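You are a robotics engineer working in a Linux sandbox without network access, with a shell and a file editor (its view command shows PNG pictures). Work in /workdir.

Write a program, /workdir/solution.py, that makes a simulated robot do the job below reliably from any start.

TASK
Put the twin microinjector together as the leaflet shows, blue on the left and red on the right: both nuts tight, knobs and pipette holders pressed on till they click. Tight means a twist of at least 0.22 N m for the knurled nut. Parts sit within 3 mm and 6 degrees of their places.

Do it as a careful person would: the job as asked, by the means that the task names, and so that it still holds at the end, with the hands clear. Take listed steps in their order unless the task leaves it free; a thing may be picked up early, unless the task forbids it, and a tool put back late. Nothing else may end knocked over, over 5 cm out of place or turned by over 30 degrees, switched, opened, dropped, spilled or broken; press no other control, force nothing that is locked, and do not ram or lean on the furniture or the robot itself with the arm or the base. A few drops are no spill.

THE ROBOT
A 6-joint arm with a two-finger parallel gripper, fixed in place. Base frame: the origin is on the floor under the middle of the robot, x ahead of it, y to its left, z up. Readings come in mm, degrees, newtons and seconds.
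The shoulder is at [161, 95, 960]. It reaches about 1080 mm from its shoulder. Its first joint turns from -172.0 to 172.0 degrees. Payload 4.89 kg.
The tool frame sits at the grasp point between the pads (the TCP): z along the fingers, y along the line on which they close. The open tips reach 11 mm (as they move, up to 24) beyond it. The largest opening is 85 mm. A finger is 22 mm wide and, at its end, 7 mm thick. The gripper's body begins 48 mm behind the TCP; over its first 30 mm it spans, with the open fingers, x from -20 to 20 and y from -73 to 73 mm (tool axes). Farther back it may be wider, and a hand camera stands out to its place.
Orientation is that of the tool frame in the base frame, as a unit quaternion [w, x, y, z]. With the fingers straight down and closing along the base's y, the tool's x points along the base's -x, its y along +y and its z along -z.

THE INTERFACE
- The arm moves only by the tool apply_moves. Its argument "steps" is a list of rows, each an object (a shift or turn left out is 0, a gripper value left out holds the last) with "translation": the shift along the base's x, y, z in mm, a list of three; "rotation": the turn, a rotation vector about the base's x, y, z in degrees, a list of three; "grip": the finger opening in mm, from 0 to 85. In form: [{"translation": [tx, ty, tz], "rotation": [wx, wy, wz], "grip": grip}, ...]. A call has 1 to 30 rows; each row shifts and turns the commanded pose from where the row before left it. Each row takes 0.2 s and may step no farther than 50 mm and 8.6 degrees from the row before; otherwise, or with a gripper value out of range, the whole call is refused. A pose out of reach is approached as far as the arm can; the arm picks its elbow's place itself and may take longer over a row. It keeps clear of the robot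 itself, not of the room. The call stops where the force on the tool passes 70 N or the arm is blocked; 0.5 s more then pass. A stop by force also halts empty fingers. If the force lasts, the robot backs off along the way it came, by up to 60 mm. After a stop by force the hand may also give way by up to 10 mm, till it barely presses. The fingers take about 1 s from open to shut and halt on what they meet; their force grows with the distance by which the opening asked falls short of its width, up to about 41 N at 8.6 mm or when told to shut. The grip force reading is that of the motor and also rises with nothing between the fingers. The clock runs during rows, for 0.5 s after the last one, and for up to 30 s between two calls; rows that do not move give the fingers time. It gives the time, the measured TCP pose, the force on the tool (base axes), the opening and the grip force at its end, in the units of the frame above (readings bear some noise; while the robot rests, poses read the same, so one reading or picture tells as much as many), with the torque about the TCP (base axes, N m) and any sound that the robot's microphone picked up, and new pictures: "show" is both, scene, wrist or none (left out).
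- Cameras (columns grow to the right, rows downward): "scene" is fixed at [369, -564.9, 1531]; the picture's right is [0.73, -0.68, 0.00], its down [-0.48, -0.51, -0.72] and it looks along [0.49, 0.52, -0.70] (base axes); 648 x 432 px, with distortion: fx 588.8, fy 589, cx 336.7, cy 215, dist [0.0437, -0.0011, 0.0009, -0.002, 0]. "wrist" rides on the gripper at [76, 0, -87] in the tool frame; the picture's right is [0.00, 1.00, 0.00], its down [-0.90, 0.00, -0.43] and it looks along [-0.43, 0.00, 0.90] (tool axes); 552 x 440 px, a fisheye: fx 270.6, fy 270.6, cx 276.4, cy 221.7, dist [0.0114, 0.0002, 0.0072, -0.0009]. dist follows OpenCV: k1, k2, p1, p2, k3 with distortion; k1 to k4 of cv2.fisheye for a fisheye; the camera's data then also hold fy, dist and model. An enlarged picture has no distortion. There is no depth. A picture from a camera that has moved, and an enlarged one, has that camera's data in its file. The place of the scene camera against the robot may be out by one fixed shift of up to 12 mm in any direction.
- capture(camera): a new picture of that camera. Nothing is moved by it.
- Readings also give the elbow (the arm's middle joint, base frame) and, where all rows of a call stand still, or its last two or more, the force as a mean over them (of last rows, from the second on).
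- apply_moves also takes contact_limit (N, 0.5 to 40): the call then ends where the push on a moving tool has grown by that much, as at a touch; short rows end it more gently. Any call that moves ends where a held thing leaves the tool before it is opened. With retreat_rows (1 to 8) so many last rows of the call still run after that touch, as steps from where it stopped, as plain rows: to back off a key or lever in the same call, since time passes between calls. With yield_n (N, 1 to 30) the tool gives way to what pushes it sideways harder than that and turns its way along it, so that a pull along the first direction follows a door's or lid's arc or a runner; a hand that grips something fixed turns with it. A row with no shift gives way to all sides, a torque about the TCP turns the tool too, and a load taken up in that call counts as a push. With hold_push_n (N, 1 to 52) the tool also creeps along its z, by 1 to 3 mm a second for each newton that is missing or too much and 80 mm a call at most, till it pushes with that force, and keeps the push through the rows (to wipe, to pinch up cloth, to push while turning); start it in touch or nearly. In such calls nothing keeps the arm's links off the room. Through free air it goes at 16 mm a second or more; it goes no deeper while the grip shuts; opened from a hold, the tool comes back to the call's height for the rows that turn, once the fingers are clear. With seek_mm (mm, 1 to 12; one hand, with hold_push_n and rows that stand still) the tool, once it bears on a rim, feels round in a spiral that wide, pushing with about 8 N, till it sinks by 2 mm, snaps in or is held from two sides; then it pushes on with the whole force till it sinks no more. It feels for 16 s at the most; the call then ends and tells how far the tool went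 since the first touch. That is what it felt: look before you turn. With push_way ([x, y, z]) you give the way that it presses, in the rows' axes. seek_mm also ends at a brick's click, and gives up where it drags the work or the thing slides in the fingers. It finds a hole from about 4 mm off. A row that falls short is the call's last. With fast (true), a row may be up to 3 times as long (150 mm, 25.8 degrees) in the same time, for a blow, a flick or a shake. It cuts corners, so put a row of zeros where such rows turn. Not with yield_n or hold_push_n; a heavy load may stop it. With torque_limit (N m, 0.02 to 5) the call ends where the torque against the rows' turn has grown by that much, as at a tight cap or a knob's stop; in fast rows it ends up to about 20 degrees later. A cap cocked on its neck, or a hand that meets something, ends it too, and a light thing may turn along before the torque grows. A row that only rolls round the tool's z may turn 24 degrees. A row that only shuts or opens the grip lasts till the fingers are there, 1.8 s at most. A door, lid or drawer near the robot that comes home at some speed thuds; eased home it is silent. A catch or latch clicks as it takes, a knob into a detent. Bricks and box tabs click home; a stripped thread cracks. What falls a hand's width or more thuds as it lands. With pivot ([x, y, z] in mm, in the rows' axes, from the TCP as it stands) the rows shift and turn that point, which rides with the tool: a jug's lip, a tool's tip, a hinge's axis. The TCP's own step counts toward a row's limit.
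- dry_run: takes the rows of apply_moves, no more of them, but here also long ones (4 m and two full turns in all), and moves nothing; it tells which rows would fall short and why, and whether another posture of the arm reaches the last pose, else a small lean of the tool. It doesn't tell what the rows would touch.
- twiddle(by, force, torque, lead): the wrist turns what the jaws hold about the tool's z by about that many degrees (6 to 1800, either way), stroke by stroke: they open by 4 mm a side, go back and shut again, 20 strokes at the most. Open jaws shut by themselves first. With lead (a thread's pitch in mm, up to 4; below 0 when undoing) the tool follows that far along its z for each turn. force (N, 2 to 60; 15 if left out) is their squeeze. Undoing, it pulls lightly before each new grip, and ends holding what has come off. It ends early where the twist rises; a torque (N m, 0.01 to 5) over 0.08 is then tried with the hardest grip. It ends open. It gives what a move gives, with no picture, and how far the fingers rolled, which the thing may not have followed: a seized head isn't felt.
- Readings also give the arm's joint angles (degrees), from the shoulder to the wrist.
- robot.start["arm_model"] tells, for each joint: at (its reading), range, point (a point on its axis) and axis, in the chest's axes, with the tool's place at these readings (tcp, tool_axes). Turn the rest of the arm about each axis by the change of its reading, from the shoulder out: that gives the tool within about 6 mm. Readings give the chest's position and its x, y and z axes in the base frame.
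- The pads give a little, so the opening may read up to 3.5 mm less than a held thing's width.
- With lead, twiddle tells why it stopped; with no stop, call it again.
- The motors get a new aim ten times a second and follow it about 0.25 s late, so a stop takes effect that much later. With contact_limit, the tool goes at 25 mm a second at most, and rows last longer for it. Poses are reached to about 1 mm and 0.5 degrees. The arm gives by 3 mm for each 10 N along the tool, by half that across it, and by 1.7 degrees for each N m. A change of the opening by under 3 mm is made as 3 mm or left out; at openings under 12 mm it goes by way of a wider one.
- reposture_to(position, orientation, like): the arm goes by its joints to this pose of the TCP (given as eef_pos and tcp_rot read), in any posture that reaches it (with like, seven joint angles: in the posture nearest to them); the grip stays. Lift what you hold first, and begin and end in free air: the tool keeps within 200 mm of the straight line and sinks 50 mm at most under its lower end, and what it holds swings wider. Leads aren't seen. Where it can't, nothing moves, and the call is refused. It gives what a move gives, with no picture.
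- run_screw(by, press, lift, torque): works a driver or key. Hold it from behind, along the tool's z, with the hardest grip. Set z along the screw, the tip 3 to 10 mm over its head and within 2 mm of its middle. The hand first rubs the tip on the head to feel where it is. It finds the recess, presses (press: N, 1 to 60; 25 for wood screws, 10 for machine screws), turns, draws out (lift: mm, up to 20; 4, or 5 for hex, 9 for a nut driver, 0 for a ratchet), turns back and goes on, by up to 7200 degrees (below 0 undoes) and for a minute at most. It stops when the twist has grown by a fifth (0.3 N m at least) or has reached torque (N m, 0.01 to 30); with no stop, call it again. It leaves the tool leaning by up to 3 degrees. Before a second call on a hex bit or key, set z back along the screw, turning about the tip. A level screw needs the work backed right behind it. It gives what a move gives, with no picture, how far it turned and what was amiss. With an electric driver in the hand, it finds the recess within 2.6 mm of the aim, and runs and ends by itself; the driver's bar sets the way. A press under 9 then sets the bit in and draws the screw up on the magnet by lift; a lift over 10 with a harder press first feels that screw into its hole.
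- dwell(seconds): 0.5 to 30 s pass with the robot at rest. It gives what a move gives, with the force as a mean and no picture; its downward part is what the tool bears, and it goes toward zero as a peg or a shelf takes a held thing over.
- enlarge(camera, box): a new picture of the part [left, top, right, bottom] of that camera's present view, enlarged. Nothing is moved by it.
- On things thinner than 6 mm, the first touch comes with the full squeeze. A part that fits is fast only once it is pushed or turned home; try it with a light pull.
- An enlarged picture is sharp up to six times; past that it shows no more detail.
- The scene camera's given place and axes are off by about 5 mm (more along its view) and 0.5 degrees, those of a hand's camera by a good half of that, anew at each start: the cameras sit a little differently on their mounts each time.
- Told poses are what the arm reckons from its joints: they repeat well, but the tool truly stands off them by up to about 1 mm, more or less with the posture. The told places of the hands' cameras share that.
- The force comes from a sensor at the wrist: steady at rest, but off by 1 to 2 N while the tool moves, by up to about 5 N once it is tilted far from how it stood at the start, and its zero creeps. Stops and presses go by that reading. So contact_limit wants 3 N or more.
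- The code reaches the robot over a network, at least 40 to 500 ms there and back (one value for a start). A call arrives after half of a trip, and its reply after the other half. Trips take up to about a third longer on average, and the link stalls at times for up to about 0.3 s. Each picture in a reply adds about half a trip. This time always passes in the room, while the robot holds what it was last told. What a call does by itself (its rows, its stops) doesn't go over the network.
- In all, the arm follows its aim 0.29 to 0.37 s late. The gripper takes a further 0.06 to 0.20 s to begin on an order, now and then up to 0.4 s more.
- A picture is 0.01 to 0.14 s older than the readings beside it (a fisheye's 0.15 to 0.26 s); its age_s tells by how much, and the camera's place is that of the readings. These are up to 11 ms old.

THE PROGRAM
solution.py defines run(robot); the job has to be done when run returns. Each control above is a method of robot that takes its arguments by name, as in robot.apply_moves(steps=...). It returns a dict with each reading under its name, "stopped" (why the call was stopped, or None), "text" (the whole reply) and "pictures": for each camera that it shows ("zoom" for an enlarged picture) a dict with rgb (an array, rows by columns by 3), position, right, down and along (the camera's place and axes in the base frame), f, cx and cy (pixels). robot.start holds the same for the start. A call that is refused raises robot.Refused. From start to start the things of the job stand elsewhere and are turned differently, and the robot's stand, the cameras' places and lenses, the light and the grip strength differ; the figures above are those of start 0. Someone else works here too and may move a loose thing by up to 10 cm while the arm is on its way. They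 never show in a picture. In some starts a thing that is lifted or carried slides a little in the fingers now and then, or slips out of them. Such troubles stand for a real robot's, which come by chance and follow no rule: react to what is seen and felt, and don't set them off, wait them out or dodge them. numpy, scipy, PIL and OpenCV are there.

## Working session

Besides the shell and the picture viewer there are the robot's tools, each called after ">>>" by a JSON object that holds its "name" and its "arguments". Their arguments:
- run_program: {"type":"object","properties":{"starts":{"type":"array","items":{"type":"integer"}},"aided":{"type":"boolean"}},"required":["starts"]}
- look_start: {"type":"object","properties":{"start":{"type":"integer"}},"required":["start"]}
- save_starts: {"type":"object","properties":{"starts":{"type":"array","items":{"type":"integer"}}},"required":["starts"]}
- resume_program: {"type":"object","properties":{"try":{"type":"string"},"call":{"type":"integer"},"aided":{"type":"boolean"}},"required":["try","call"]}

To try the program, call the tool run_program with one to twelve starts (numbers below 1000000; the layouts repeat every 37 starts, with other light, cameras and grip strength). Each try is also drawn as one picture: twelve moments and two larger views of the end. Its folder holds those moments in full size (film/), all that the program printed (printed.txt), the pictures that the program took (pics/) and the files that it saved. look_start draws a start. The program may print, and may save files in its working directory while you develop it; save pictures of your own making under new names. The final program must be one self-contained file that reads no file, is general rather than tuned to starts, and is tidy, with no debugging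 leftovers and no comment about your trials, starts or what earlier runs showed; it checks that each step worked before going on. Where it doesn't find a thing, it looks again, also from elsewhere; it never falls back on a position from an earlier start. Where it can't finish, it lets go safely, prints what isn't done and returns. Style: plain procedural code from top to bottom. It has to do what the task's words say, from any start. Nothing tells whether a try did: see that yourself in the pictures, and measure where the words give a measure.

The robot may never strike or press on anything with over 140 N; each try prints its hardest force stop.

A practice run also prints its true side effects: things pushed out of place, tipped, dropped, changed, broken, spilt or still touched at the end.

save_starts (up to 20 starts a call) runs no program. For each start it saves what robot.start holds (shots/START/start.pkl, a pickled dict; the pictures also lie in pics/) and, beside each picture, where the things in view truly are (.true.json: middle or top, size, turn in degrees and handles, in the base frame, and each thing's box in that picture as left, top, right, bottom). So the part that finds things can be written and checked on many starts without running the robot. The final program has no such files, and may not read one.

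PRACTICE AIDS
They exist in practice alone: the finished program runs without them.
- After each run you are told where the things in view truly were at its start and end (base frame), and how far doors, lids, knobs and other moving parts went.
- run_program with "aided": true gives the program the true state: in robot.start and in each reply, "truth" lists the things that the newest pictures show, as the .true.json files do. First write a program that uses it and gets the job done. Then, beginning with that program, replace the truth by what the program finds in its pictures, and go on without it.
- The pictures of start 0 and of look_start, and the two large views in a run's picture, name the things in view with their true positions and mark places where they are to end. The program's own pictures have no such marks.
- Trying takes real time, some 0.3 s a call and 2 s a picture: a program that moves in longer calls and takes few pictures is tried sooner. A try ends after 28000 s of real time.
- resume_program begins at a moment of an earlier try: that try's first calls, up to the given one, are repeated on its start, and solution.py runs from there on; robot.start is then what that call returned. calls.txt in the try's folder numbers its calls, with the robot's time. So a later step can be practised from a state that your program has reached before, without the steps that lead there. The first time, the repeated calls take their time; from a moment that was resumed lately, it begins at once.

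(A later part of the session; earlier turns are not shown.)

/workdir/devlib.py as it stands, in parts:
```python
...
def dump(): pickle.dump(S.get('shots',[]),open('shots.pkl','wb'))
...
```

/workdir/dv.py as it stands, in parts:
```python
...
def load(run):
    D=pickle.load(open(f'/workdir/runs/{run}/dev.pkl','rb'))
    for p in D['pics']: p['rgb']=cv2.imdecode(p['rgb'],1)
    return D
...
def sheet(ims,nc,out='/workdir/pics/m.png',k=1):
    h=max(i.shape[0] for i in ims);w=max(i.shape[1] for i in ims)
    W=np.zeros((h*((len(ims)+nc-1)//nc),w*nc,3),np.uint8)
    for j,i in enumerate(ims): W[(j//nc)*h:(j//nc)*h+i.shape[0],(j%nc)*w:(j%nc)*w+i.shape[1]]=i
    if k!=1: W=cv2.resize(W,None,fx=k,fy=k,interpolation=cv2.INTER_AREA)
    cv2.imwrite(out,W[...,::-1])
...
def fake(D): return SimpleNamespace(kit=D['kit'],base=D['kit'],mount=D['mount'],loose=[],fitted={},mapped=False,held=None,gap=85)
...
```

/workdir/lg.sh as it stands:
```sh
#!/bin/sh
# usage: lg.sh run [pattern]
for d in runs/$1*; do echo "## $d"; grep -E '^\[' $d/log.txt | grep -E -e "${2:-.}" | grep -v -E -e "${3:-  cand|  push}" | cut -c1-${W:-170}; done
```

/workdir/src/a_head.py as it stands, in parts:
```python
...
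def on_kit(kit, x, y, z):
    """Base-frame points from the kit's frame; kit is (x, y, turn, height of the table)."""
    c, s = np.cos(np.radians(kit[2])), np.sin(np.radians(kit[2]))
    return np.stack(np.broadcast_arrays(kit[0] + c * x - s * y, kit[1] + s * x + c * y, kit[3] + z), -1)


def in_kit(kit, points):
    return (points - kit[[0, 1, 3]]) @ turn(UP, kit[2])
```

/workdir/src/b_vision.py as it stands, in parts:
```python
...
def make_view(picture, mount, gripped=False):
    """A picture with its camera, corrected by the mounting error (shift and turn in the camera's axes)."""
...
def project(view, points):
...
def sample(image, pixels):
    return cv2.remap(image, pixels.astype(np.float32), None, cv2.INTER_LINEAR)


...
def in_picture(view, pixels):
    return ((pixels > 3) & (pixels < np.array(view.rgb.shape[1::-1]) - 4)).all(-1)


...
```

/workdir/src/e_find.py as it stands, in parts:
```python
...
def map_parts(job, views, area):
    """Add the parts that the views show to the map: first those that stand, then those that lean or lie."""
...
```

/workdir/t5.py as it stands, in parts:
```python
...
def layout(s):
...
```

```bash
cd /workdir && ./lg.sh 017_start9 . '  cand|  push|====|base |plan|grip |pre '; ./lg.sh 017_start17 . '  cand|  push|base |grip |pre |inspect|aim' | sed -n '30,110p'
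```

```text
## runs/017_start9
[17 p9] cal [ 615.55 -445.29  -44.99  734.96] [ 1.24 -0.93 -2.46  0.05 -0.14  0.07]
[71 p36]     close 0.73 [-82.45 140.8   11.26] 37
[80 p38] held ring 0.61 [-0.1 -0.2  0.2] 0.8 [ 660.24 -422.36  841.55] true [660.0, -422.0, 842.0] 1
[88 p39] aim 5 None [-0.39 -0.01 -0.01] 0.47
[90 p39] touch [ -0.19  -0.31 -19.01] bottom -19.0 [-0.07 -0.05  0.11] [0.01, -0.01, 0.01]
[94 p39] pushed [-0.19 -0.31 -0.11] [0.03 0.11 0.63] False True
[100 p41] inspect ring blue 0.5 [-0.21  0.06  0.06] 0.36 true [660.0, -423.0, 785.0] 0
[109 p43] held ring 0.57 [-0.7 -0.3 -0. ] 0.2 [ 593.19 -491.56  841.7 ] true [593.0, -491.0, 842.0] 0
[112 p44] aim 0 None [ 0.14 -0.15  0.14] 0.11
[114 p44] touch [ -0.06  -0.15 -19.06] bottom -19.0 [-0.11  0.32  1.89] [0.05, -0.01, 0.03]
[117 p44] pushed [-0.06 -0.05 -0.06] [ 0.28 -0.16  0.59] False True
[123 p46] inspect ring red 0.49 [0.09 0.63 0.21] 0.47 true [593.0, -490.0, 785.0] 0
[132 p48] held barrel 0.45 [ 0.  -0.1  0.1] 0.0 [ 659.72 -423.58  869.62] true [660.0, -423.0, 870.0] 1
[135 p49] aim 0 None [-0.1   0.22 -0.14] 0.85
[137 p49] touch [ -0.23   0.17 -11.14] bottom -11.0 [-0.24  0.09  1.43] [0.04, -0.01, 0.04]
[141 p49] pushed [-0.1   0.22 -0.14] [-0.05 -0.02  0.91] False True
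[147 p51] inspect barrel blue 0.36 [-0.01  0.75  0.31] 0.28 true [661.0, -422.0, 820.0] 0
[156 p53] held barrel 0.4 [-0.9  0.1  2.3] -0.7 [ 592.32 -491.79  867.04] true [592.0, -491.0, 867.0] 1
[159 p54] aim 0 None [-0.02  0.03  0.38] 0.86
[161 p54] touch [  0.08  -0.07 -11.22] bottom -11.0 [-0.4   0.1   2.29] [0.01, -0.05, 0.01]
[165 p54] pushed [ 0.28 -0.37 -0.32] [-0.34  0.05  0.87] False True
[171 p56] inspect barrel red 0.37 [0.07 0.41 0.42] 0.25 true [592.0, -490.0, 820.0] 0
[180 p58] held nut 0.62 [-0. -0.  0.] 0.3 [ 661.02 -423.11  880.21] true [661.0, -423.0, 880.0] 0
[182 p60] play 0.35 [-0.17  0.18  0.  ] [-0.01  0.75  0.31]
[184 p60] aim 0 None [ 0.17 -0.11  0.55] 0.53
[186 p60] touch [ -0.03  -0.21 -51.95] bottom -52.0 [-0.39  0.05  0.27] [0.03, 0.03, 0.01]
[189 p60] pushed [-0.26 -0.15  0.05] [0.2  0.41 1.42] False True
[196 p60] twiddle [-0.28 -0.03 -1.67] 540.0 None None
[197 p60] twiddle [-0.48  0.07 -3.47] 540.0 None None
[198 p60] STOP twiddle the twist at the wrist rose to the torque asked for 
[198 p60] twiddle [-0.38  0.17 -3.37] 8.0 None the twist at the wrist rose to the torque asked for
[203 p62] inspect nut blue 0.5 [0.21 0.15 0.78] 0.31 true [661.0, -423.0, 784.0] 0
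[212 p64] held nut 0.6 [0.1 0.1 0.2] 0.1 [ 592.44 -490.41  879.75] true [593.0, -490.0, 880.0] 0
[214 p66] play 0.34 [-0.52  0.13  0.  ] [0.07 0.41 0.42]
[218 p66] aim 2 None [ 0.15 -0.18  0.09] 0.83
[220 p66] touch [  0.21  -0.1  -52.11] bottom -52.0 [-0.31  0.52  0.34] [0.07, -0.04, 0.03]
[223 p66] pushed [-0.27 -0.06 -0.21] [0.09 0.06 1.3 ] False True
[230 p66] twiddle [-0.43 -0.11 -0.77] 540.0 None None
[231 p66] twiddle [-0.43 -0.11 -3.07] 540.0 None None
[232 p66] STOP twiddle the twist at the wrist rose to the torque asked for 
[232 p66] twiddle [-0.43 -0.21 -2.97] 0.0 None the twist at the wrist rose to the torque asked for
[237 p68] inspect nut red 0.49 [-0.26  0.26  1.07] 0.53 true [593.0, -491.0, 784.0] 0
[246 p70] held piston 0.49 [-0.1 -0.1  0.2] -0.2 [ 660.02 -421.65  919.77] true [660.0, -421.0, 920.0] 0
[250 p71] aim 1 None [-0.24  0.18  0.41] 0.23
[252 p71] touch [  0.14  -0.27 -15.49] bottom -40.0 [ 0.68 -0.12 -5.24] [-0.1, -0.11, -0.02]
[266 p71] pushed [ 0.26 -0.74 -0.29] [ 0.68 -3.01  0.79] False True
[272 p73] inspect piston blue 0.38 [-0.05 -0.69  0.08] 0.75 true [661.0, -422.0, 842.0] 0
[281 p75] held piston 0.49 [-0.2  0.2  0.2] -0.1 [ 593.29 -490.61  919.97] true [593.0, -490.0, 920.0] 1
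[285 p76] aim 1 None [-0.04 -0.2  -0.49] 0.9
[287 p76] touch [ -0.24  -0.   -40.29] bottom -40.0 [-0.68 -1.04  3.95] [-0.08, -0.03, -0.01]
[293 p76] pushed [-0.02  0.05 -0.49] [-0.12 -1.07  1.37] False True
[299 p78] inspect piston red 0.36 [0.01 0.39 0.28] 0.46 true [592.0, -490.0, 842.0] 0
[308 p80] held knob 0.62 [-1.3  0.   4. ] 0.4 [ 662.58 -423.89  916.21] true [661.0, -422.0, 918.0] 1
[310 p81] held knob 0.61 [ 0.3 -0.5  0.1] 0.1 [ 660.33 -422.45  920.06] true [659.0, -421.0, 922.0] 1
[314 p82] aim 1 None [ 0.03 -0.04  0.3 ] 0.41
[315 p82] touch [ 0.53 -0.74 -2.9 ] bottom -10.0 [-0.06 -0.69 -0.59] [0.11, 0.02, 0.0]
[316 p82] SEEK [  1.34  -1.27 -10.69] [ 0.31 -0.26  7.16] None : [[1.0, 0.0, 0.0002], [0.0, 1.0, 0.0], [-0.0002, 0.0, 1.0]]
[319 p82] HEARD snap
[322 p82] pushed [ 1.43 -1.03 -1.7 ] [-1.   -3.13  0.61] True True
[328 p84] inspect knob blue 0.59 [0.43 0.81 0.24] 0.36 true [661.0, -422.0, 872.0] 0
[337 p86] held knob 0.57 [-0.1  0.   0.3] 0.2 [ 593.18 -490.67  919.91] true [593.0, -491.0, 920.0] 0
[341 p87] aim 1 None [-0.2   0.24 -0.24] 0.72
[343 p87] touch [ 0.1  -0.06 -9.04] bottom -10.0 [-0.4   0.05  2.64] [-0.05, -0.08, 0.0]
[346 p87] HEARD snap
[348 p87] pushed [-0.2  -0.16 -0.24] [ 0.22 -0.23  1.15] True True
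[354 p89] inspect knob red 0.63 [ 0.1 -0.2  0.2] 0.33 true [593.0, -490.0, 872.0] 0
[363 p91] held holder 0.41 [-0.3  0.2  0.2] -0.0 [ 644.94 -367.31  868.79] true [645.0, -367.0, 869.0] 0
[373 p92] aim 7 None [0.28 0.28 0.43] 0.28
[375 p92] touch [ 0.26 -0.27 -8.38] bottom -18.0 [-0.9  -0.95 -4.49] [-0.07, -0.01, -0.01]
[381 p92] HEARD snap
[383 p92] pushed [ 0.01 -0.32 -0.86] [ 1.41 -1.18  2.19] True True
[389 p94] inspect holder blue 0.39 [ 0.05  0.08 -0.08] 0.27 true [645.0, -368.0, 813.0] 0
[398 p96] held holder 0.48 [ 0.  -0.2 -0. ] 0.2 [ 537.84 -475.44  868.98] true [538.0, -475.0, 869.0] 0
[406 p97] aim 5 None [ 0.09  0.17 -0.28] 0.09
[408 p97] touch [-0.51 -0.03 -8.98] bottom -18.0 [-0.07 -0.57 -4.  ] [-0.13, -0.01, 0.0]
[413 p97] HEARD snap
[415 p97] pushed [-0.68 -0.31  0.22] [-1.73 -2.1   2.23] True True
[421 p99] inspect holder red 0.38 [-0.19  0.02  0.19] 0.13 true [538.0, -475.0, 813.0] 0
[422 p99] real 1698.35 cpu 43.87 sim 1041.1
[206 p59] twiddle [-0.73 -0.02 -2.24] 540.0 None None
[207 p59] twiddle [-0.03  0.28 -5.44] 540.0 None None
[208 p59] STOP twiddle the twist at the wrist rose to the torque asked for 
[208 p59] twiddle [-0.03  0.08 -5.34] 0.0 None the twist at the wrist rose to the torque asked for
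[213 p61] ==== nut red
[213 p61] plan nut 0.07 (0, 0, -7, 56)
[222 p63] held nut 0.59 [0.1 0.  0.1] 0.3 [815.37 -78.34 880.07] true [815.0, -78.0, 880.0] 1
[224 p65] play 0.33 [ 0.61 -0.12  0.  ] [ 0.44 -0.16  0.29]
[231 p65] touch [ -0.32  -0.22 -52.15] bottom -52.0 [ 0.01 -1.67  1.76] [0.04, 0.07, 0.02]
[234 p65] pushed [ 0.29 -0.34 -0.15] [ 0.53 -0.07  1.37] False True
[241 p65] twiddle [ 0.26 -0.24 -1.94] 540.0 None None
[242 p65] twiddle [-0.74 -0.24 -4.14] 540.0 None None
[243 p65] STOP twiddle the twist at the wrist rose to the torque asked for 
[243 p65] twiddle [-0.74 -0.04 -3.94] 6.0 None the twist at the wrist rose to the torque asked for
[248 p67] ==== piston blue
[248 p67] plan piston 3.59 (0, 0, -5, 36)
[255 p68] TROUBLE the piston sits badly in the fingers
[255 p68] ==== piston blue
[255 p68] TROUBLE the piston sits badly in the fingers
[255 p68] ==== piston blue
[255 p68] TROUBLE the piston sits badly in the fingers
[257 p68] aside piston [0. 0. 1.] [ 0.73 -0.14 -0.46]
[265 p71] ==== piston blue
[265 p71] plan piston 0.08 (0, 0, -14, 36)
[272 p72] TROUBLE the piston sits badly in the fingers
[272 p72] ==== piston blue
[272 p72] TROUBLE the piston sits badly in the fingers
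[272 p72] ==== piston blue
[272 p72] TROUBLE the piston sits badly in the fingers
[272 p72] ==== piston blue
[272 p72] TROUBLE the piston sits badly in the fingers
[274 p72] aside piston [0. 0. 1.] [0.33 0.15 0.2 ]
[282 p75] ==== piston blue
[282 p75] plan piston 0.07 (0, 0, -14, 36)
[291 p77] held piston 0.51 [-0.2  0.   0. ] 0.1 [814.92  18.17 920.28] true [815.0, 19.0, 921.0] 0
[299 p78] touch [ -0.17   0.37 -39.05] bottom -40.0 [-2.52  0.44  3.96] [0.13, 0.01, 0.03]
[307 p78] pushed [-0.57 -0.13 -0.25] [-0.25  0.24  0.44] False True
[313 p80] ==== piston red
[313 p80] plan piston 17.75 (32, 50, -42, 36)
[322 p82] held piston 0.67 [0.3 0.4 0.3] 0.4 [817.09 -78.69 919.9 ] true [817.0, -78.0, 920.0] 0
[329 p83] touch [  0.12   0.35 -27.65] bottom -40.0 [ 0.95 -0.7  -5.51] [-0.08, -0.1, 0.08]
[339 p83] pushed [0.34 0.02 0.47] [1.67 1.05 2.2 ] False True
[345 p85] ==== knob blue
[345 p85] plan knob 0.82 (0, 0, -6, 55)
[354 p87] held knob 0.56 [-0.6 -0.2  0. ] -0.1 [815.99  17.07 920.27] true [815.0, 18.0, 921.0] 0
[359 p88] touch [-0.01  0.06 -9.05] bottom -10.0 [-0.52 -0.28  3.42] [0.13, 0.06, 0.02]
[363 p88] HEARD snap
[366 p88] pushed [-0.11 -0.24 -0.25] [ 0.81 -0.61  1.15] True True
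[372 p90] ==== knob red
[372 p90] plan knob 0.86 (0, 0, -16, 55)
[381 p92] held knob 0.57 [0.5 0.1 0.2] -0.2 [815.37 -78.47 920.2 ] true [815.0, -78.0, 921.0] 0
[388 p93] touch [ 0.23 -0.36 -0.92] bottom -10.0 [-0.12 -0.33 -0.55] [0.1, 0.05, 0.01]
[389 p93] STOP apply_moves stopped in row 3: it sank and bears again, or is held from two sides; the commanded pose is now the measured one 
[389 p93] SEEK [ 2.22  0.87 -9.01] [0.43 0.14 6.6 ] stopped in row 3: it sank and bears again, or is held from two sides; the commanded pose is now the measured one d fro
[393 p93] HEARD snap
[395 p93] pushed [ 1.32  0.67 -0.31] [ 0.07 -1.52  1.6 ] True True
[401 p95] ==== holder blue
[401 p95] plan holder 4.36 (8, 8, -5, 27)
[410 p97] held holder 0.33 [0.4 0.3 0.3] 0.2 [766.08  45.52 868.88] true [766.0, 46.0, 869.0] 0
[415 p98] touch [-0.51  0.21 -9.35] bottom -18.0 [-0.58  0.54 -5.99] [0.15, 0.08, 0.03]
[420 p98] HEARD snap
[421 p98] pushed [-0.61  0.22  0.16] [0.71 0.45 1.42] True True
[427 p100] ==== holder red
[427 p100] plan holder 0.84 (0, 0, -11, 27)
[436 p102] held holder 0.42 [ 0.2 -0.2  0. ] 0.2 [ 765.9  -105.83  869.9 ] true [766.0, -105.0, 870.0] 0
[441 p103] touch [-0.23 -0.22 -8.22] bottom -18.0 [ 0.55 -0.41 -4.39] [0.0, 0.01, 0.02]
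[446 p103] HEARD snap
[448 p103] pushed [ 0.15 -0.41 -0.12] [ 3.28 -1.29  1.32] True True
[455 p105] real 1456.85 cpu 47.02 sim 959.8
```

```bash
cd /workdir && ./lg.sh 017_start1/ x >/dev/null 2>&1; grep -E '^\[' runs/017_start1/log.txt | grep -v -E '  cand|  push|grip |pre ' | cut -c1-170 | sed -n '1,16p;60,110p'; cat runs/017_start5/log.txt
```

```text
[21 p11] cal [749.62 -79.38  -0.04 734.99] [ 1.31 -2.22 -4.55  0.27  0.06 -0.19]
[75 p38]     close 0.59 [ 34.88 389.51  19.6 ] 17
[81 p41]     close 0.34 [208.37   9.93  39.  ] 0
[81 p41] ==== ring blue
[81 p41] plan ring inf None
[81 p41] plan ring inf None
[81 p41] plan ring inf None
[81 p41] plan ring inf None
[81 p41] plan ring inf None
[81 p41] plan ring inf None
[81 p41] plan ring inf None
[81 p41] plan ring inf None
[81 p41] plan ring inf None
[81 p41] plan ring inf None
[81 p41] plan ring inf None
[81 p41] plan ring inf None
[264 p98] pushed [-0.31 -0.06  0.36] [0.19 0.06 0.55] False True
[271 p98] twiddle [ 0.06 -0.31 -2.2 ] 540.0 None None
[272 p98] twiddle [ 0.36 -0.41 -3.8 ] 540.0 None None
[273 p98] STOP twiddle the twist at the wrist rose to the torque asked for 
[273 p98] twiddle [ 0.36 -0.41 -3.6 ] 12.0 None the twist at the wrist rose to the torque asked for
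[278 p100] inspect nut blue 0.5 [-0.2   0.01  0.66] 0.22 true [766.0, -32.0, 784.0] 0
[278 p100] ==== nut red
[278 p100] plan nut 0.51 (0, 0, -36, 56)
[287 p102] held nut 0.6 [-0.7 -0.  -0.1] 0.1 [ 765.52 -126.98  879.69] true [765.0, -127.0, 880.0] 0
[288 p103] base 0.76 [0.19 0.37 0.11 0.  ]
[289 p104] play 0.33 [-0.32 -0.33  0.  ] [-0.21 -0.23  0.34]
[296 p104] aim 5 None [-0.13  0.22 -0.31] 0.18
[298 p104] touch [  0.46  -0.61 -49.  ] bottom -52.0 [ 0.85 -0.17  2.12] [0.02, -0.03, 0.0]
[301 p104] pushed [ 0.14 -0.93  3.  ] [0.24 0.31 1.91] False True
[308 p104] twiddle [-0.44 -0.9  -2.5 ] 540.0 None None
[309 p104] twiddle [-0.34 -1.   -4.9 ] 540.0 None None
[310 p104] STOP twiddle the twist at the wrist rose to the torque asked for 
[310 p104] twiddle [-0.34 -1.   -4.8 ] 0.0 None the twist at the wrist rose to the torque asked for
[315 p106] inspect nut red 0.5 [-0.65 -0.7   0.8 ] 0.18 true [765.0, -128.0, 784.0] 0
[315 p106] ==== piston blue
[315 p106] plan piston 6.19 (8, 8, -8, 36)
[324 p108] held piston 0.48 [ 0.1 -0.6  0. ] 0.1 [765.06 -31.61 919.93] true [765.0, -32.0, 920.0] 1
[325 p109] base 0.75 [-0.82 -0.12 -0.13  0.  ]
[327 p109] aim 0 None [ 0.06 -0.23  0.65] 1.12
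[329 p109] touch [  0.4   -0.77 -38.85] bottom -40.0 [-0.69 -1.63  5.49] [-0.02, -0.09, 0.0]
[336 p109] pushed [ 0.61 -1.17 -0.63] [ 3.89 -1.71  2.  ] False True
[342 p111] inspect piston blue 0.36 [-0.06 -0.27 -0.01] 0.34 true [765.0, -32.0, 842.0] 0
[342 p111] ==== piston red
[342 p111] plan piston 8.68 (16, 16, -16, 36)
[350 p112] HEARD thud
[350 p112] STOP apply_moves stopped in row 11: the held thing left the tool; the commanded pose is now the measured one 
[350 p112] TROUBLE the move was cut short: stopped in row 11: the held thing left the tool; the commanded pose is now the measured one
[354 p114] inspect piston red 0.0 [ 1.96 -0.11 36.18] 3.27 true [816.0, -196.0, 774.0] 0
[360 p117] inspect piston red 0.0 [ 0.56 -0.41 -0.09] 1.43 true [816.0, -196.0, 774.0] 0
[361 p118] base 0.32 [ 0.27 -0.05 -0.19  0.  ]
[369 p122] TROUBLE the labels of the base did not show
[369 p122] ==== piston red
[373 p124] inspect piston red 0.0 [-0.94 -0.18 32.22] 0.14 true [816.0, -196.0, 774.0] 0
[379 p127] inspect piston red 0.0 [ 0.25 -0.4  -0.2 ] 1.39 true [816.0, -196.0, 774.0] 0
[380 p128] base 0.31 [ 0.39 -0.24 -0.23  0.  ]
[388 p132] TROUBLE the labels of the base did not show
[388 p132] ==== piston red
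[392 p134] inspect piston red 0.0 [-0.15 -0.61 37.61] 1.79 true [816.0, -196.0, 774.0] 0
[398 p137] inspect piston red 0.0 [-0.04 -0.19 -0.27] 0.63 true [816.0, -196.0, 774.0] 0
[399 p138] base 0.31 [ 0.25 -0.37 -0.21  0.  ]
[407 p142] TROUBLE the labels of the base did not show
[407 p142] ==== piston red
[411 p144] inspect piston red 0.0 [-0.11  0.   26.89] 1.64 true [816.0, -196.0, 774.0] 0
[417 p147] inspect piston red 0.0 [ 0.69 -0.5   0.41] 2.33 true [816.0, -196.0, 774.0] 0
[418 p148] base 0.36 [ 0.49 -0.3  -0.25  0.  ]
[424 p151] TROUBLE the labels of the base did not show
[9 p4] STOP apply_moves None  turn about the tool's z of: [180.0, -160.0]
chest position: [0.0, -0.2, 960.0]
chest axes: [[1.0, -0.0001, 0.0], [0.0001, 1.0, 0.0], [0.0, 0.0, 1.0]]
[19 p9] STOP apply_moves None  turn about the tool's z of: [180.0, -160.0]
chest position: [0.0, -0.1, 960.0]
chest axes: [[1.0, -0.0001, 0.0], [0.0001, 1.0, 0.0], [0.0, 0.0, 1.0]]
[20 p10] real 31.07 cpu 0.6 sim 40.3
```

```bash
cd /workdir && cat > t10.py <<'E'
from dv import *
D=load('017_start5')
print([p['rgb'].shape for p in D['pics']])
for p in D['pics']: print(p['pose'])
sheet([p['rgb'] for p in D['pics'][:6]],3,k=.7)
E
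python t10.py; cat runs/017_start5/calls.txt | head -30
```

```text
[(440, 552, 3), (440, 552, 3), (440, 552, 3), (440, 552, 3), (440, 552, 3), (440, 552, 3), (440, 552, 3), (440, 552, 3), (440, 552, 3), (440, 552, 3)]
([392.9, -450.4, 1089.9], [0.003, 0.45, 0.893, 0.0])
([573.4, -223.2, 1090.5], [-0.002, 0.206, 0.979, -0.001])
([123.6, -557.3, 1089.9], [-0.001, 0.665, 0.747, -0.002])
([616.4, 63.8, 1089.8], [-0.003, -0.057, 0.998, 0.001])
([88.3, -327.7, 1090.1], [0.004, 0.737, 0.676, 0.0])
([464.8, -546.2, 1090.0], [-0.002, 0.452, 0.892, -0.003])
([683.1, -271.6, 1090.1], [0.0, 0.206, 0.978, 0.002])
([137.0, -675.3, 1090.0], [-0.001, 0.664, 0.748, 0.0])
([735.3, 76.6, 1090.5], [0.001, -0.057, 0.998, 0.003])
([73.6, -412.1, 1090.0], [-0.002, 0.742, 0.671, 0.001])
1 2.8 s apply_moves
2 2.9 s capture
3 5.7 s apply_moves
4 5.8 s capture
5 9.5 s apply_moves
6 9.6 s capture
7 14.3 s apply_moves
8 14.5 s capture
9 19.0 s apply_moves
10 19.1 s capture
11 22.5 s apply_moves
12 22.6 s capture
13 25.5 s apply_moves
14 25.7 s capture
15 30.0 s apply_moves
16 30.1 s capture
17 35.6 s apply_moves
18 35.8 s capture
19 40.3 s apply_moves
20 40.4 s capture
```

View /workdir/pics/m.png

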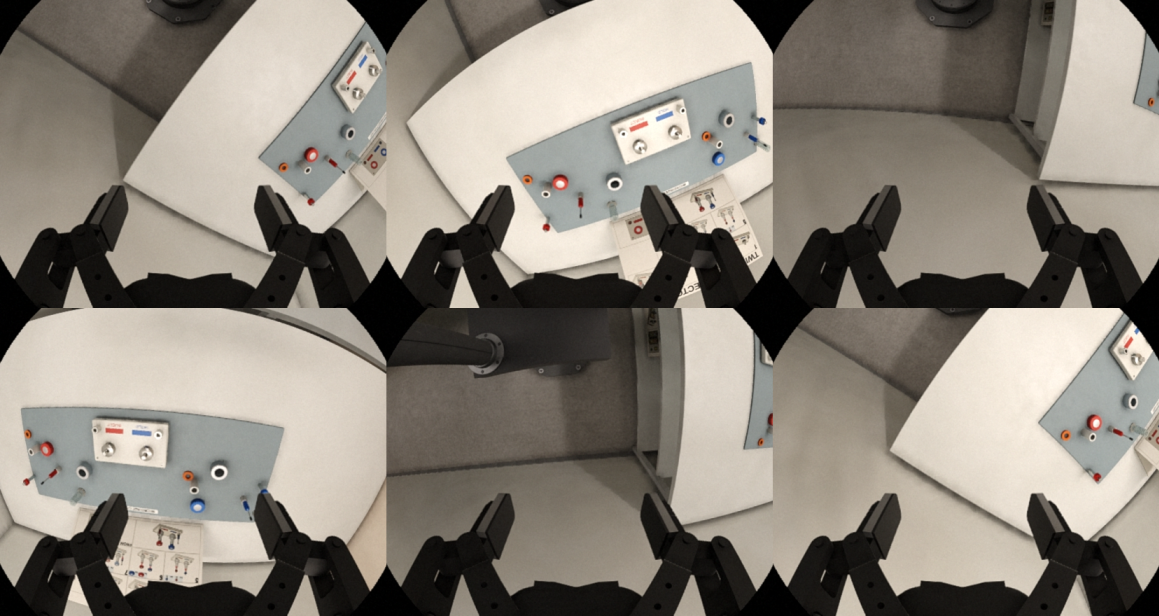

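```bash
cd /workdir && ls shots | tr '\n' ' '; cat > t10.py <<'E'
from dv import *
from t5 import layout
def col(v,kit,x,y,z):
    p=project(v,on_kit(kit,*np.meshgrid(x,y),z));return np.median(sample(v.rgb,p).reshape(-1,3),0) if in_picture(v,p).all() else np.zeros(3)
def show(tag,v,kit):
    B,R_,P,D_=col(v,kit,[-31,-29],[25,35,45],30),col(v,kit,[-31,-29],[-25,-35,-45],30),col(v,kit,[-10,40],[-10,0,10],30),col(v,kit,[80,110,140],[-60,-30,0,30,60],8)
    f=lambda c:round(float((c[2]-c[0])/(c[2]+c[0]+20)),2)
    w=P.mean()/np.maximum(P,1)
    print(tag,'blue',B,f(B),f(B*w),'red',R_,'plate',P,f(P),'board',D_,f(D_),f(D_*w))
for run,i in (('017_start5',3),('017_start1',5),('017_start9',5),('017_start17',5),('014_start12',7),('015_start18',7)):
    D=load(run);kit=D.get('kit',np.array([700,-80,0,735.]))
    show(run,make_view(D['pics'][i],D.get('mount',np.zeros(6))),kit)
for s in range(24):
    S=pickle.load(open(f'shots/{s}/start.pkl','rb'));kit,_=layout(s)
    v=make_view(S['pictures']['wrist'],np.zeros(6));im=v.rgb.reshape(-1,3).astype(float);br=im[im.sum(1)>np.percentile(im.sum(1),85)]
    show(f'{s} {br.mean(0).round()}',v,kit)
E
python t10.py | grep -v lying
```

```text
0 1 10 11 12 13 14 15 16 17 18 19 2 20 21 22 23 3 4 5 6 7 8 9 017_start5 blue [104. 134. 184.] 0.26 0.3 red [210.5  90.   76. ] plate [243.  232.5 219.5] -0.05 board [161. 165. 162.] 0.0 0.05
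017_start1 blue [ 79.5 119.  178. ] 0.35 0.37 red [188.5  85.   74.5] plate [216.  218.  208.5] -0.02 board [0. 0. 0.] 0.0 0.0
017_start9 blue [ 40.5  76.  138.5] 0.49 0.48 red [144.5  44.   40.5] plate [172.  181.  178.5] 0.02 board [0. 0. 0.] 0.0 0.0
017_start17 blue [ 56.5  91.  152.5] 0.42 0.45 red [171.   58.5  50.5] plate [200.5 195.5 182. ] -0.05 board [0. 0. 0.] 0.0 0.0
014_start12 blue [ 53.   81.  132.5] 0.39 0.44 red [160.5  54.   46.5] plate [190.  178.5 164.5] -0.07 board [0. 0. 0.] 0.0 0.0
015_start18 blue [ 57.5  99.5 165. ] 0.44 0.46 red [176.   66.5  59. ] plate [203.  200.  191.5] -0.03 board [0. 0. 0.] 0.0 0.0
0 [197. 207. 210.] blue [25.5 28.  29. ] 0.05 0.03 red [177.5 113.5 110.5] plate [208.5 217.  219. ] 0.02 board [136. 157. 164.] 0.09 0.06
1 [214. 217. 210.] blue [ 84.5 123.5 181.5] 0.34 0.35 red [187.   79.5  69.5] plate [224.5 226.5 218. ] -0.01 board [62. 64. 58.] -0.03 -0.02
2 [181. 185. 181.] blue [ 76. 108. 155.] 0.31 0.32 red [158.   77.5  71. ] plate [195.  197.5 191. ] -0.01 board [119. 137. 141.] 0.08 0.09
3 [183. 177. 164.] blue [ 54.5  82.5 124. ] 0.35 0.4 red [145.   52.   39.5] plate [175.  168.5 154.5] -0.06 board [6. 6. 5.] -0.03 -0.01
4 [176. 170. 160.] blue [ 60.   90.  137.5] 0.36 0.4 red [158.   64.   55.5] plate [189.5 182.5 170.5] -0.05 board [113. 120. 119.] 0.02 0.07
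5 [235. 226. 213.] blue [ 75.   98.5 130. ] 0.24 0.32 red [31.  29.  26.5] plate [17.5 17.  14.5] -0.06 board [21. 19. 17.] -0.07 -0.01
6 [255. 250. 245.] blue [138.  167.5 223.5] 0.22 0.22 red [243.5 133.5 126.5] plate [253.5 254.  254. ] 0.0 board [197. 197. 201.] 0.01 0.01
7 [193. 193. 186.] blue [18. 18. 17.] -0.02 -0.01 red [16.  16.5 15.5] plate [16.5 17.  16. ] -0.01 board [18. 19. 18.] 0.0 0.01
8 [197. 226. 241.] blue [ 66.5 122.5 197. ] 0.46 0.39 red [28.5 36.5 40. ] plate [200.5 229.  240. ] 0.09 board [132. 169. 189.] 0.17 0.08
9 [154. 164. 166.] blue [ 49.5  78.5 130.5] 0.41 0.38 red [123.  55.  51.] plate [167.  176.  176.5] 0.03 board [ 86. 104. 111.] 0.12 0.09
10 [171. 184. 184.] blue [ 48.5  88.5 147.5] 0.46 0.44 red [140.5  60.5  55. ] plate [175.  185.5 183. ] 0.02 board [102. 124. 130.] 0.11 0.09
11 [192. 187. 180.] blue [61.  69.5 86.5] 0.15 0.18 red [154.5  63.5  56. ] plate [61.5 60.5 57.5] -0.03 board [29. 27. 25.] -0.05 -0.03
12 [204. 193. 181.] blue [ 62.5  95.5 148. ] 0.37 0.42 red [176.   59.   49.5] plate [207.  194.  180.5] -0.07 board [121. 125. 125.] 0.02 0.08
13 [236. 239. 226.] blue [105. 143. 195.] 0.28 0.31 red [212. 106.  91.] plate [247.  247.5 233.5] -0.03 board [156. 171. 167.] 0.03 0.06
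14 [188. 187. 183.] blue [145. 156. 176.] 0.09 0.11 red [187.5 149.5 144. ] plate [188.5 186.5 182.5] -0.02 board [115. 126. 131.] 0.06 0.08
15 [172. 172. 174.] blue [ 71.5 101.5 153.5] 0.33 0.34 red [154.5  70.5  69. ] plate [185.5 184.  184.5] -0.0 board [118. 130. 139.] 0.08 0.08
16 [220. 216. 210.] blue [ 88.5 123.5 184.5] 0.33 0.35 red [193.   77.   67.5] plate [230.  224.5 217.5] -0.03 board [145. 153. 155.] 0.03 0.06
17 [226. 222. 213.] blue [111.5 135.5 176.5] 0.21 0.25 red [187.   96.5  84.5] plate [236.  230.  217.5] -0.04 board [147. 160. 161.] 0.04 0.08
18 [222. 220. 214.] blue [ 93.  125.5 182. ] 0.3 0.32 red [200.   97.   87.5] plate [233.5 229.5 221.5] -0.03 board [150. 161. 163.] 0.04 0.06
19 [188. 190. 186.] blue [ 71.5 102.5 155.5] 0.34 0.35 red [161.  73.  67.] plate [199.  199.5 194. ] -0.01 board [128. 142. 146.] 0.06 0.07
20 [203. 209. 206.] blue [26. 28. 27.] 0.01 0.01 red [186.5 124.5 118. ] plate [211.5 215.5 211.5] 0.0 board [130. 146. 150.] 0.07 0.07
21 [190. 189. 185.] blue [52.5 62.  60. ] 0.06 0.08 red [156.5  67.   61. ] plate [112.  110.  106.5] -0.02 board [15. 16. 13.] -0.04 -0.03
22 [206. 204. 196.] blue [115.  134.5 170. ] 0.18 0.21 red [188.  110.5 100.5] plate [196.  191.5 182. ] -0.04 board [16. 15. 15.] -0.02 0.0
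23 [223. 216. 205.] blue [ 77.  118.5 180. ] 0.37 0.41 red [208.5  88.   74. ] plate [234.  225.5 213. ] -0.04 board [140. 146. 142.] 0.01 0.05
```

```bash
cd /workdir && grep -E '  cand ring' runs/017_start1/log.txt; grep -E '^\[' runs/017_start1/log.txt | grep -v -E '  cand|  push|plan ring inf' | cut -c1-170 | sed -n '4,22p'; cat > t10.py <<'E'
from dv import *
D=load('017_start1');job=fake(D)
views=[make_view(p,D['mount']) for p in D['pics'][11:35]]
import dv
def close_look(job,p): return p
def log(*a): pass
dv.close_look=close_look;dv.log=log
map_parts(job,views,((-160, 290), (-480, 480)))
job.mapped=True
for p in job.loose: print(p.kind,p.paint,in_kit(job.kit,p.foot),p.axis,round(p.score,2))
pickle.dump(job,open('/tmp/job1.pkl','wb'))
E
python t10.py
```

```text
[69 p35]   cand ring orange 0.59 [ -62.95 -252.18   12.  ] 0
[69 p35]   cand ring orange 0.59 [ -62.94 -252.18   12.  ] 0
[69 p35]   cand ring orange 0.55 [-87.62 -76.03   8.63] 23
[129 p65]   cand ring orange 0.57 [ -62.89 -252.     12.  ] 0
[129 p65]   cand ring orange 0.55 [-87.55 -75.78   8.59] 20
[135 p68]   cand ring orange 0.53 [ -62.82 -252.07   11.34] 9
[81 p41] ==== ring blue
[81 p41] TROUBLE the ring cannot be gripped where it is
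[135 p68]     close 0.7 [-87.52 -76.17   9.34] 22
[141 p71]     close 0.59 [ 35.08 389.51  19.36] 17
[147 p74]     close 0.35 [208.6    9.84  39.  ] 0
[147 p74] ==== ring blue
[147 p74] plan ring 3.98 (0, 22, -30, 41)
[150 p75] pre ring 0.7 [-0.02  0.06  0.  ] [ 662.03 -155.43  744.33] true [662.0, -156.0, 744.0] 24
[153 p75] grip 25.3 4.0 [0.35 0.04 1.61] [-0.36 -0.2   0.05] [-0.38  0.   25.62]
[156 p76] held ring 0.6 [0.  0.3 0.1] -0.2 [765.4  -31.28 842.05] true [766.0, -32.0, 842.0] 1
[157 p77] base 0.77 [ 0.26 -0.33  0.1   0.  ]
[160 p77] aim 1 None [-0.12 -0.06 -0.24] 1.74
[162 p77] touch [ -0.32  -0.06 -18.74] bottom -19.0 [-0.39 -0.01  2.91] [0.05, 0.11, 0.01]
[164 p77] pushed [-0.32 -0.06  0.26] [ 0.09 -0.21  1.35] False True
[170 p79] inspect ring blue 0.5 [-0.6   0.09  0.25] 0.88 true [766.0, -32.0, 785.0] 0
[170 p79] ==== ring red
[170 p79] plan ring 3.61 (0, 0, -9, 41)
[173 p80] pre ring 0.75 [ 0.34 -0.4   0.  ] [ 686.89 -331.74  746.99] true [687.0, -332.0, 747.0] 0
[176 p80] grip 25.3 3.8 [-0.17 -0.18  1.13] [-0.39  0.54  1.08] [-0.75 -0.   26.5 ]
ring orange [ -62.95 -252.18    8.  ] [0. 0. 1.] 0.59
ring orange [ -62.94 -252.18    8.  ] [0. 0. 1.] 0.59
knob blue [ 50.51 233.85   8.  ] [0. 0. 1.] 0.5
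knob red [ 149.8  -330.03    8.  ] [0. 0. 1.] 0.47
piston blue [209.47 325.76   8.  ] [0. 0. 1.] 0.32
piston red [ 203.94 -296.13    8.  ] [0. 0. 1.] 0.33
holder blue [134.77 314.72  12.  ] [0. 0. 1.] 0.36
holder red [ 105.35 -240.23   12.  ] [0. 0. 1.] 0.37
nut plain [ 34.53 385.25   5.95] [0.01 0.32 0.95] 0.46
nut plain [ 98.95 -76.24   8.  ] [0. 0. 1.] 0.42
barrel plain [ -10.97 -376.13    8.  ] [0. 0. 1.] 0.25
barrel plain [ -10.97 -376.12    8.  ] [0. 0. 1.] 0.25
```

>>> {"name": "save_starts", "arguments": {"starts": [37,38,39,40,41,42,43,44,45,46,47,48,49,50,51,52,53,54,55,56]}}

```text
shots/37: start.pkl, pics/000_scene.true.json, pics/000_wrist.true.json
shots/38: start.pkl, pics/000_scene.true.json, pics/000_wrist.true.json
shots/39: start.pkl, pics/000_scene.true.json, pics/000_wrist.true.json
shots/40: start.pkl, pics/000_scene.true.json, pics/000_wrist.true.json
shots/41: start.pkl, pics/000_scene.true.json, pics/000_wrist.true.json
shots/42: start.pkl, pics/000_scene.true.json, pics/000_wrist.true.json
shots/43: start.pkl, pics/000_scene.true.json, pics/000_wrist.true.json
shots/44: start.pkl, pics/000_scene.true.json, pics/000_wrist.true.json
shots/45: start.pkl, pics/000_scene.true.json, pics/000_wrist.true.json
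shots/46: start.pkl, pics/000_scene.true.json, pics/000_wrist.true.json
shots/47: start.pkl, pics/000_scene.true.json, pics/000_wrist.true.json
shots/48: start.pkl, pics/000_scene.true.json, pics/000_wrist.true.json
shots/49: start.pkl, pics/000_scene.true.json, pics/000_wrist.true.json
shots/50: start.pkl, pics/000_scene.true.json, pics/000_wrist.true.json
shots/51: start.pkl, pics/000_scene.true.json, pics/000_wrist.true.json
shots/52: start.pkl, pics/000_scene.true.json, pics/000_wrist.true.json
shots/53: start.pkl, pics/000_scene.true.json, pics/000_wrist.true.json
shots/54: start.pkl, pics/000_scene.true.json, pics/000_wrist.true.json
shots/55: start.pkl, pics/000_scene.true.json, pics/000_wrist.true.json
shots/56: start.pkl, pics/000_scene.true.json, pics/000_wrist.true.json
```

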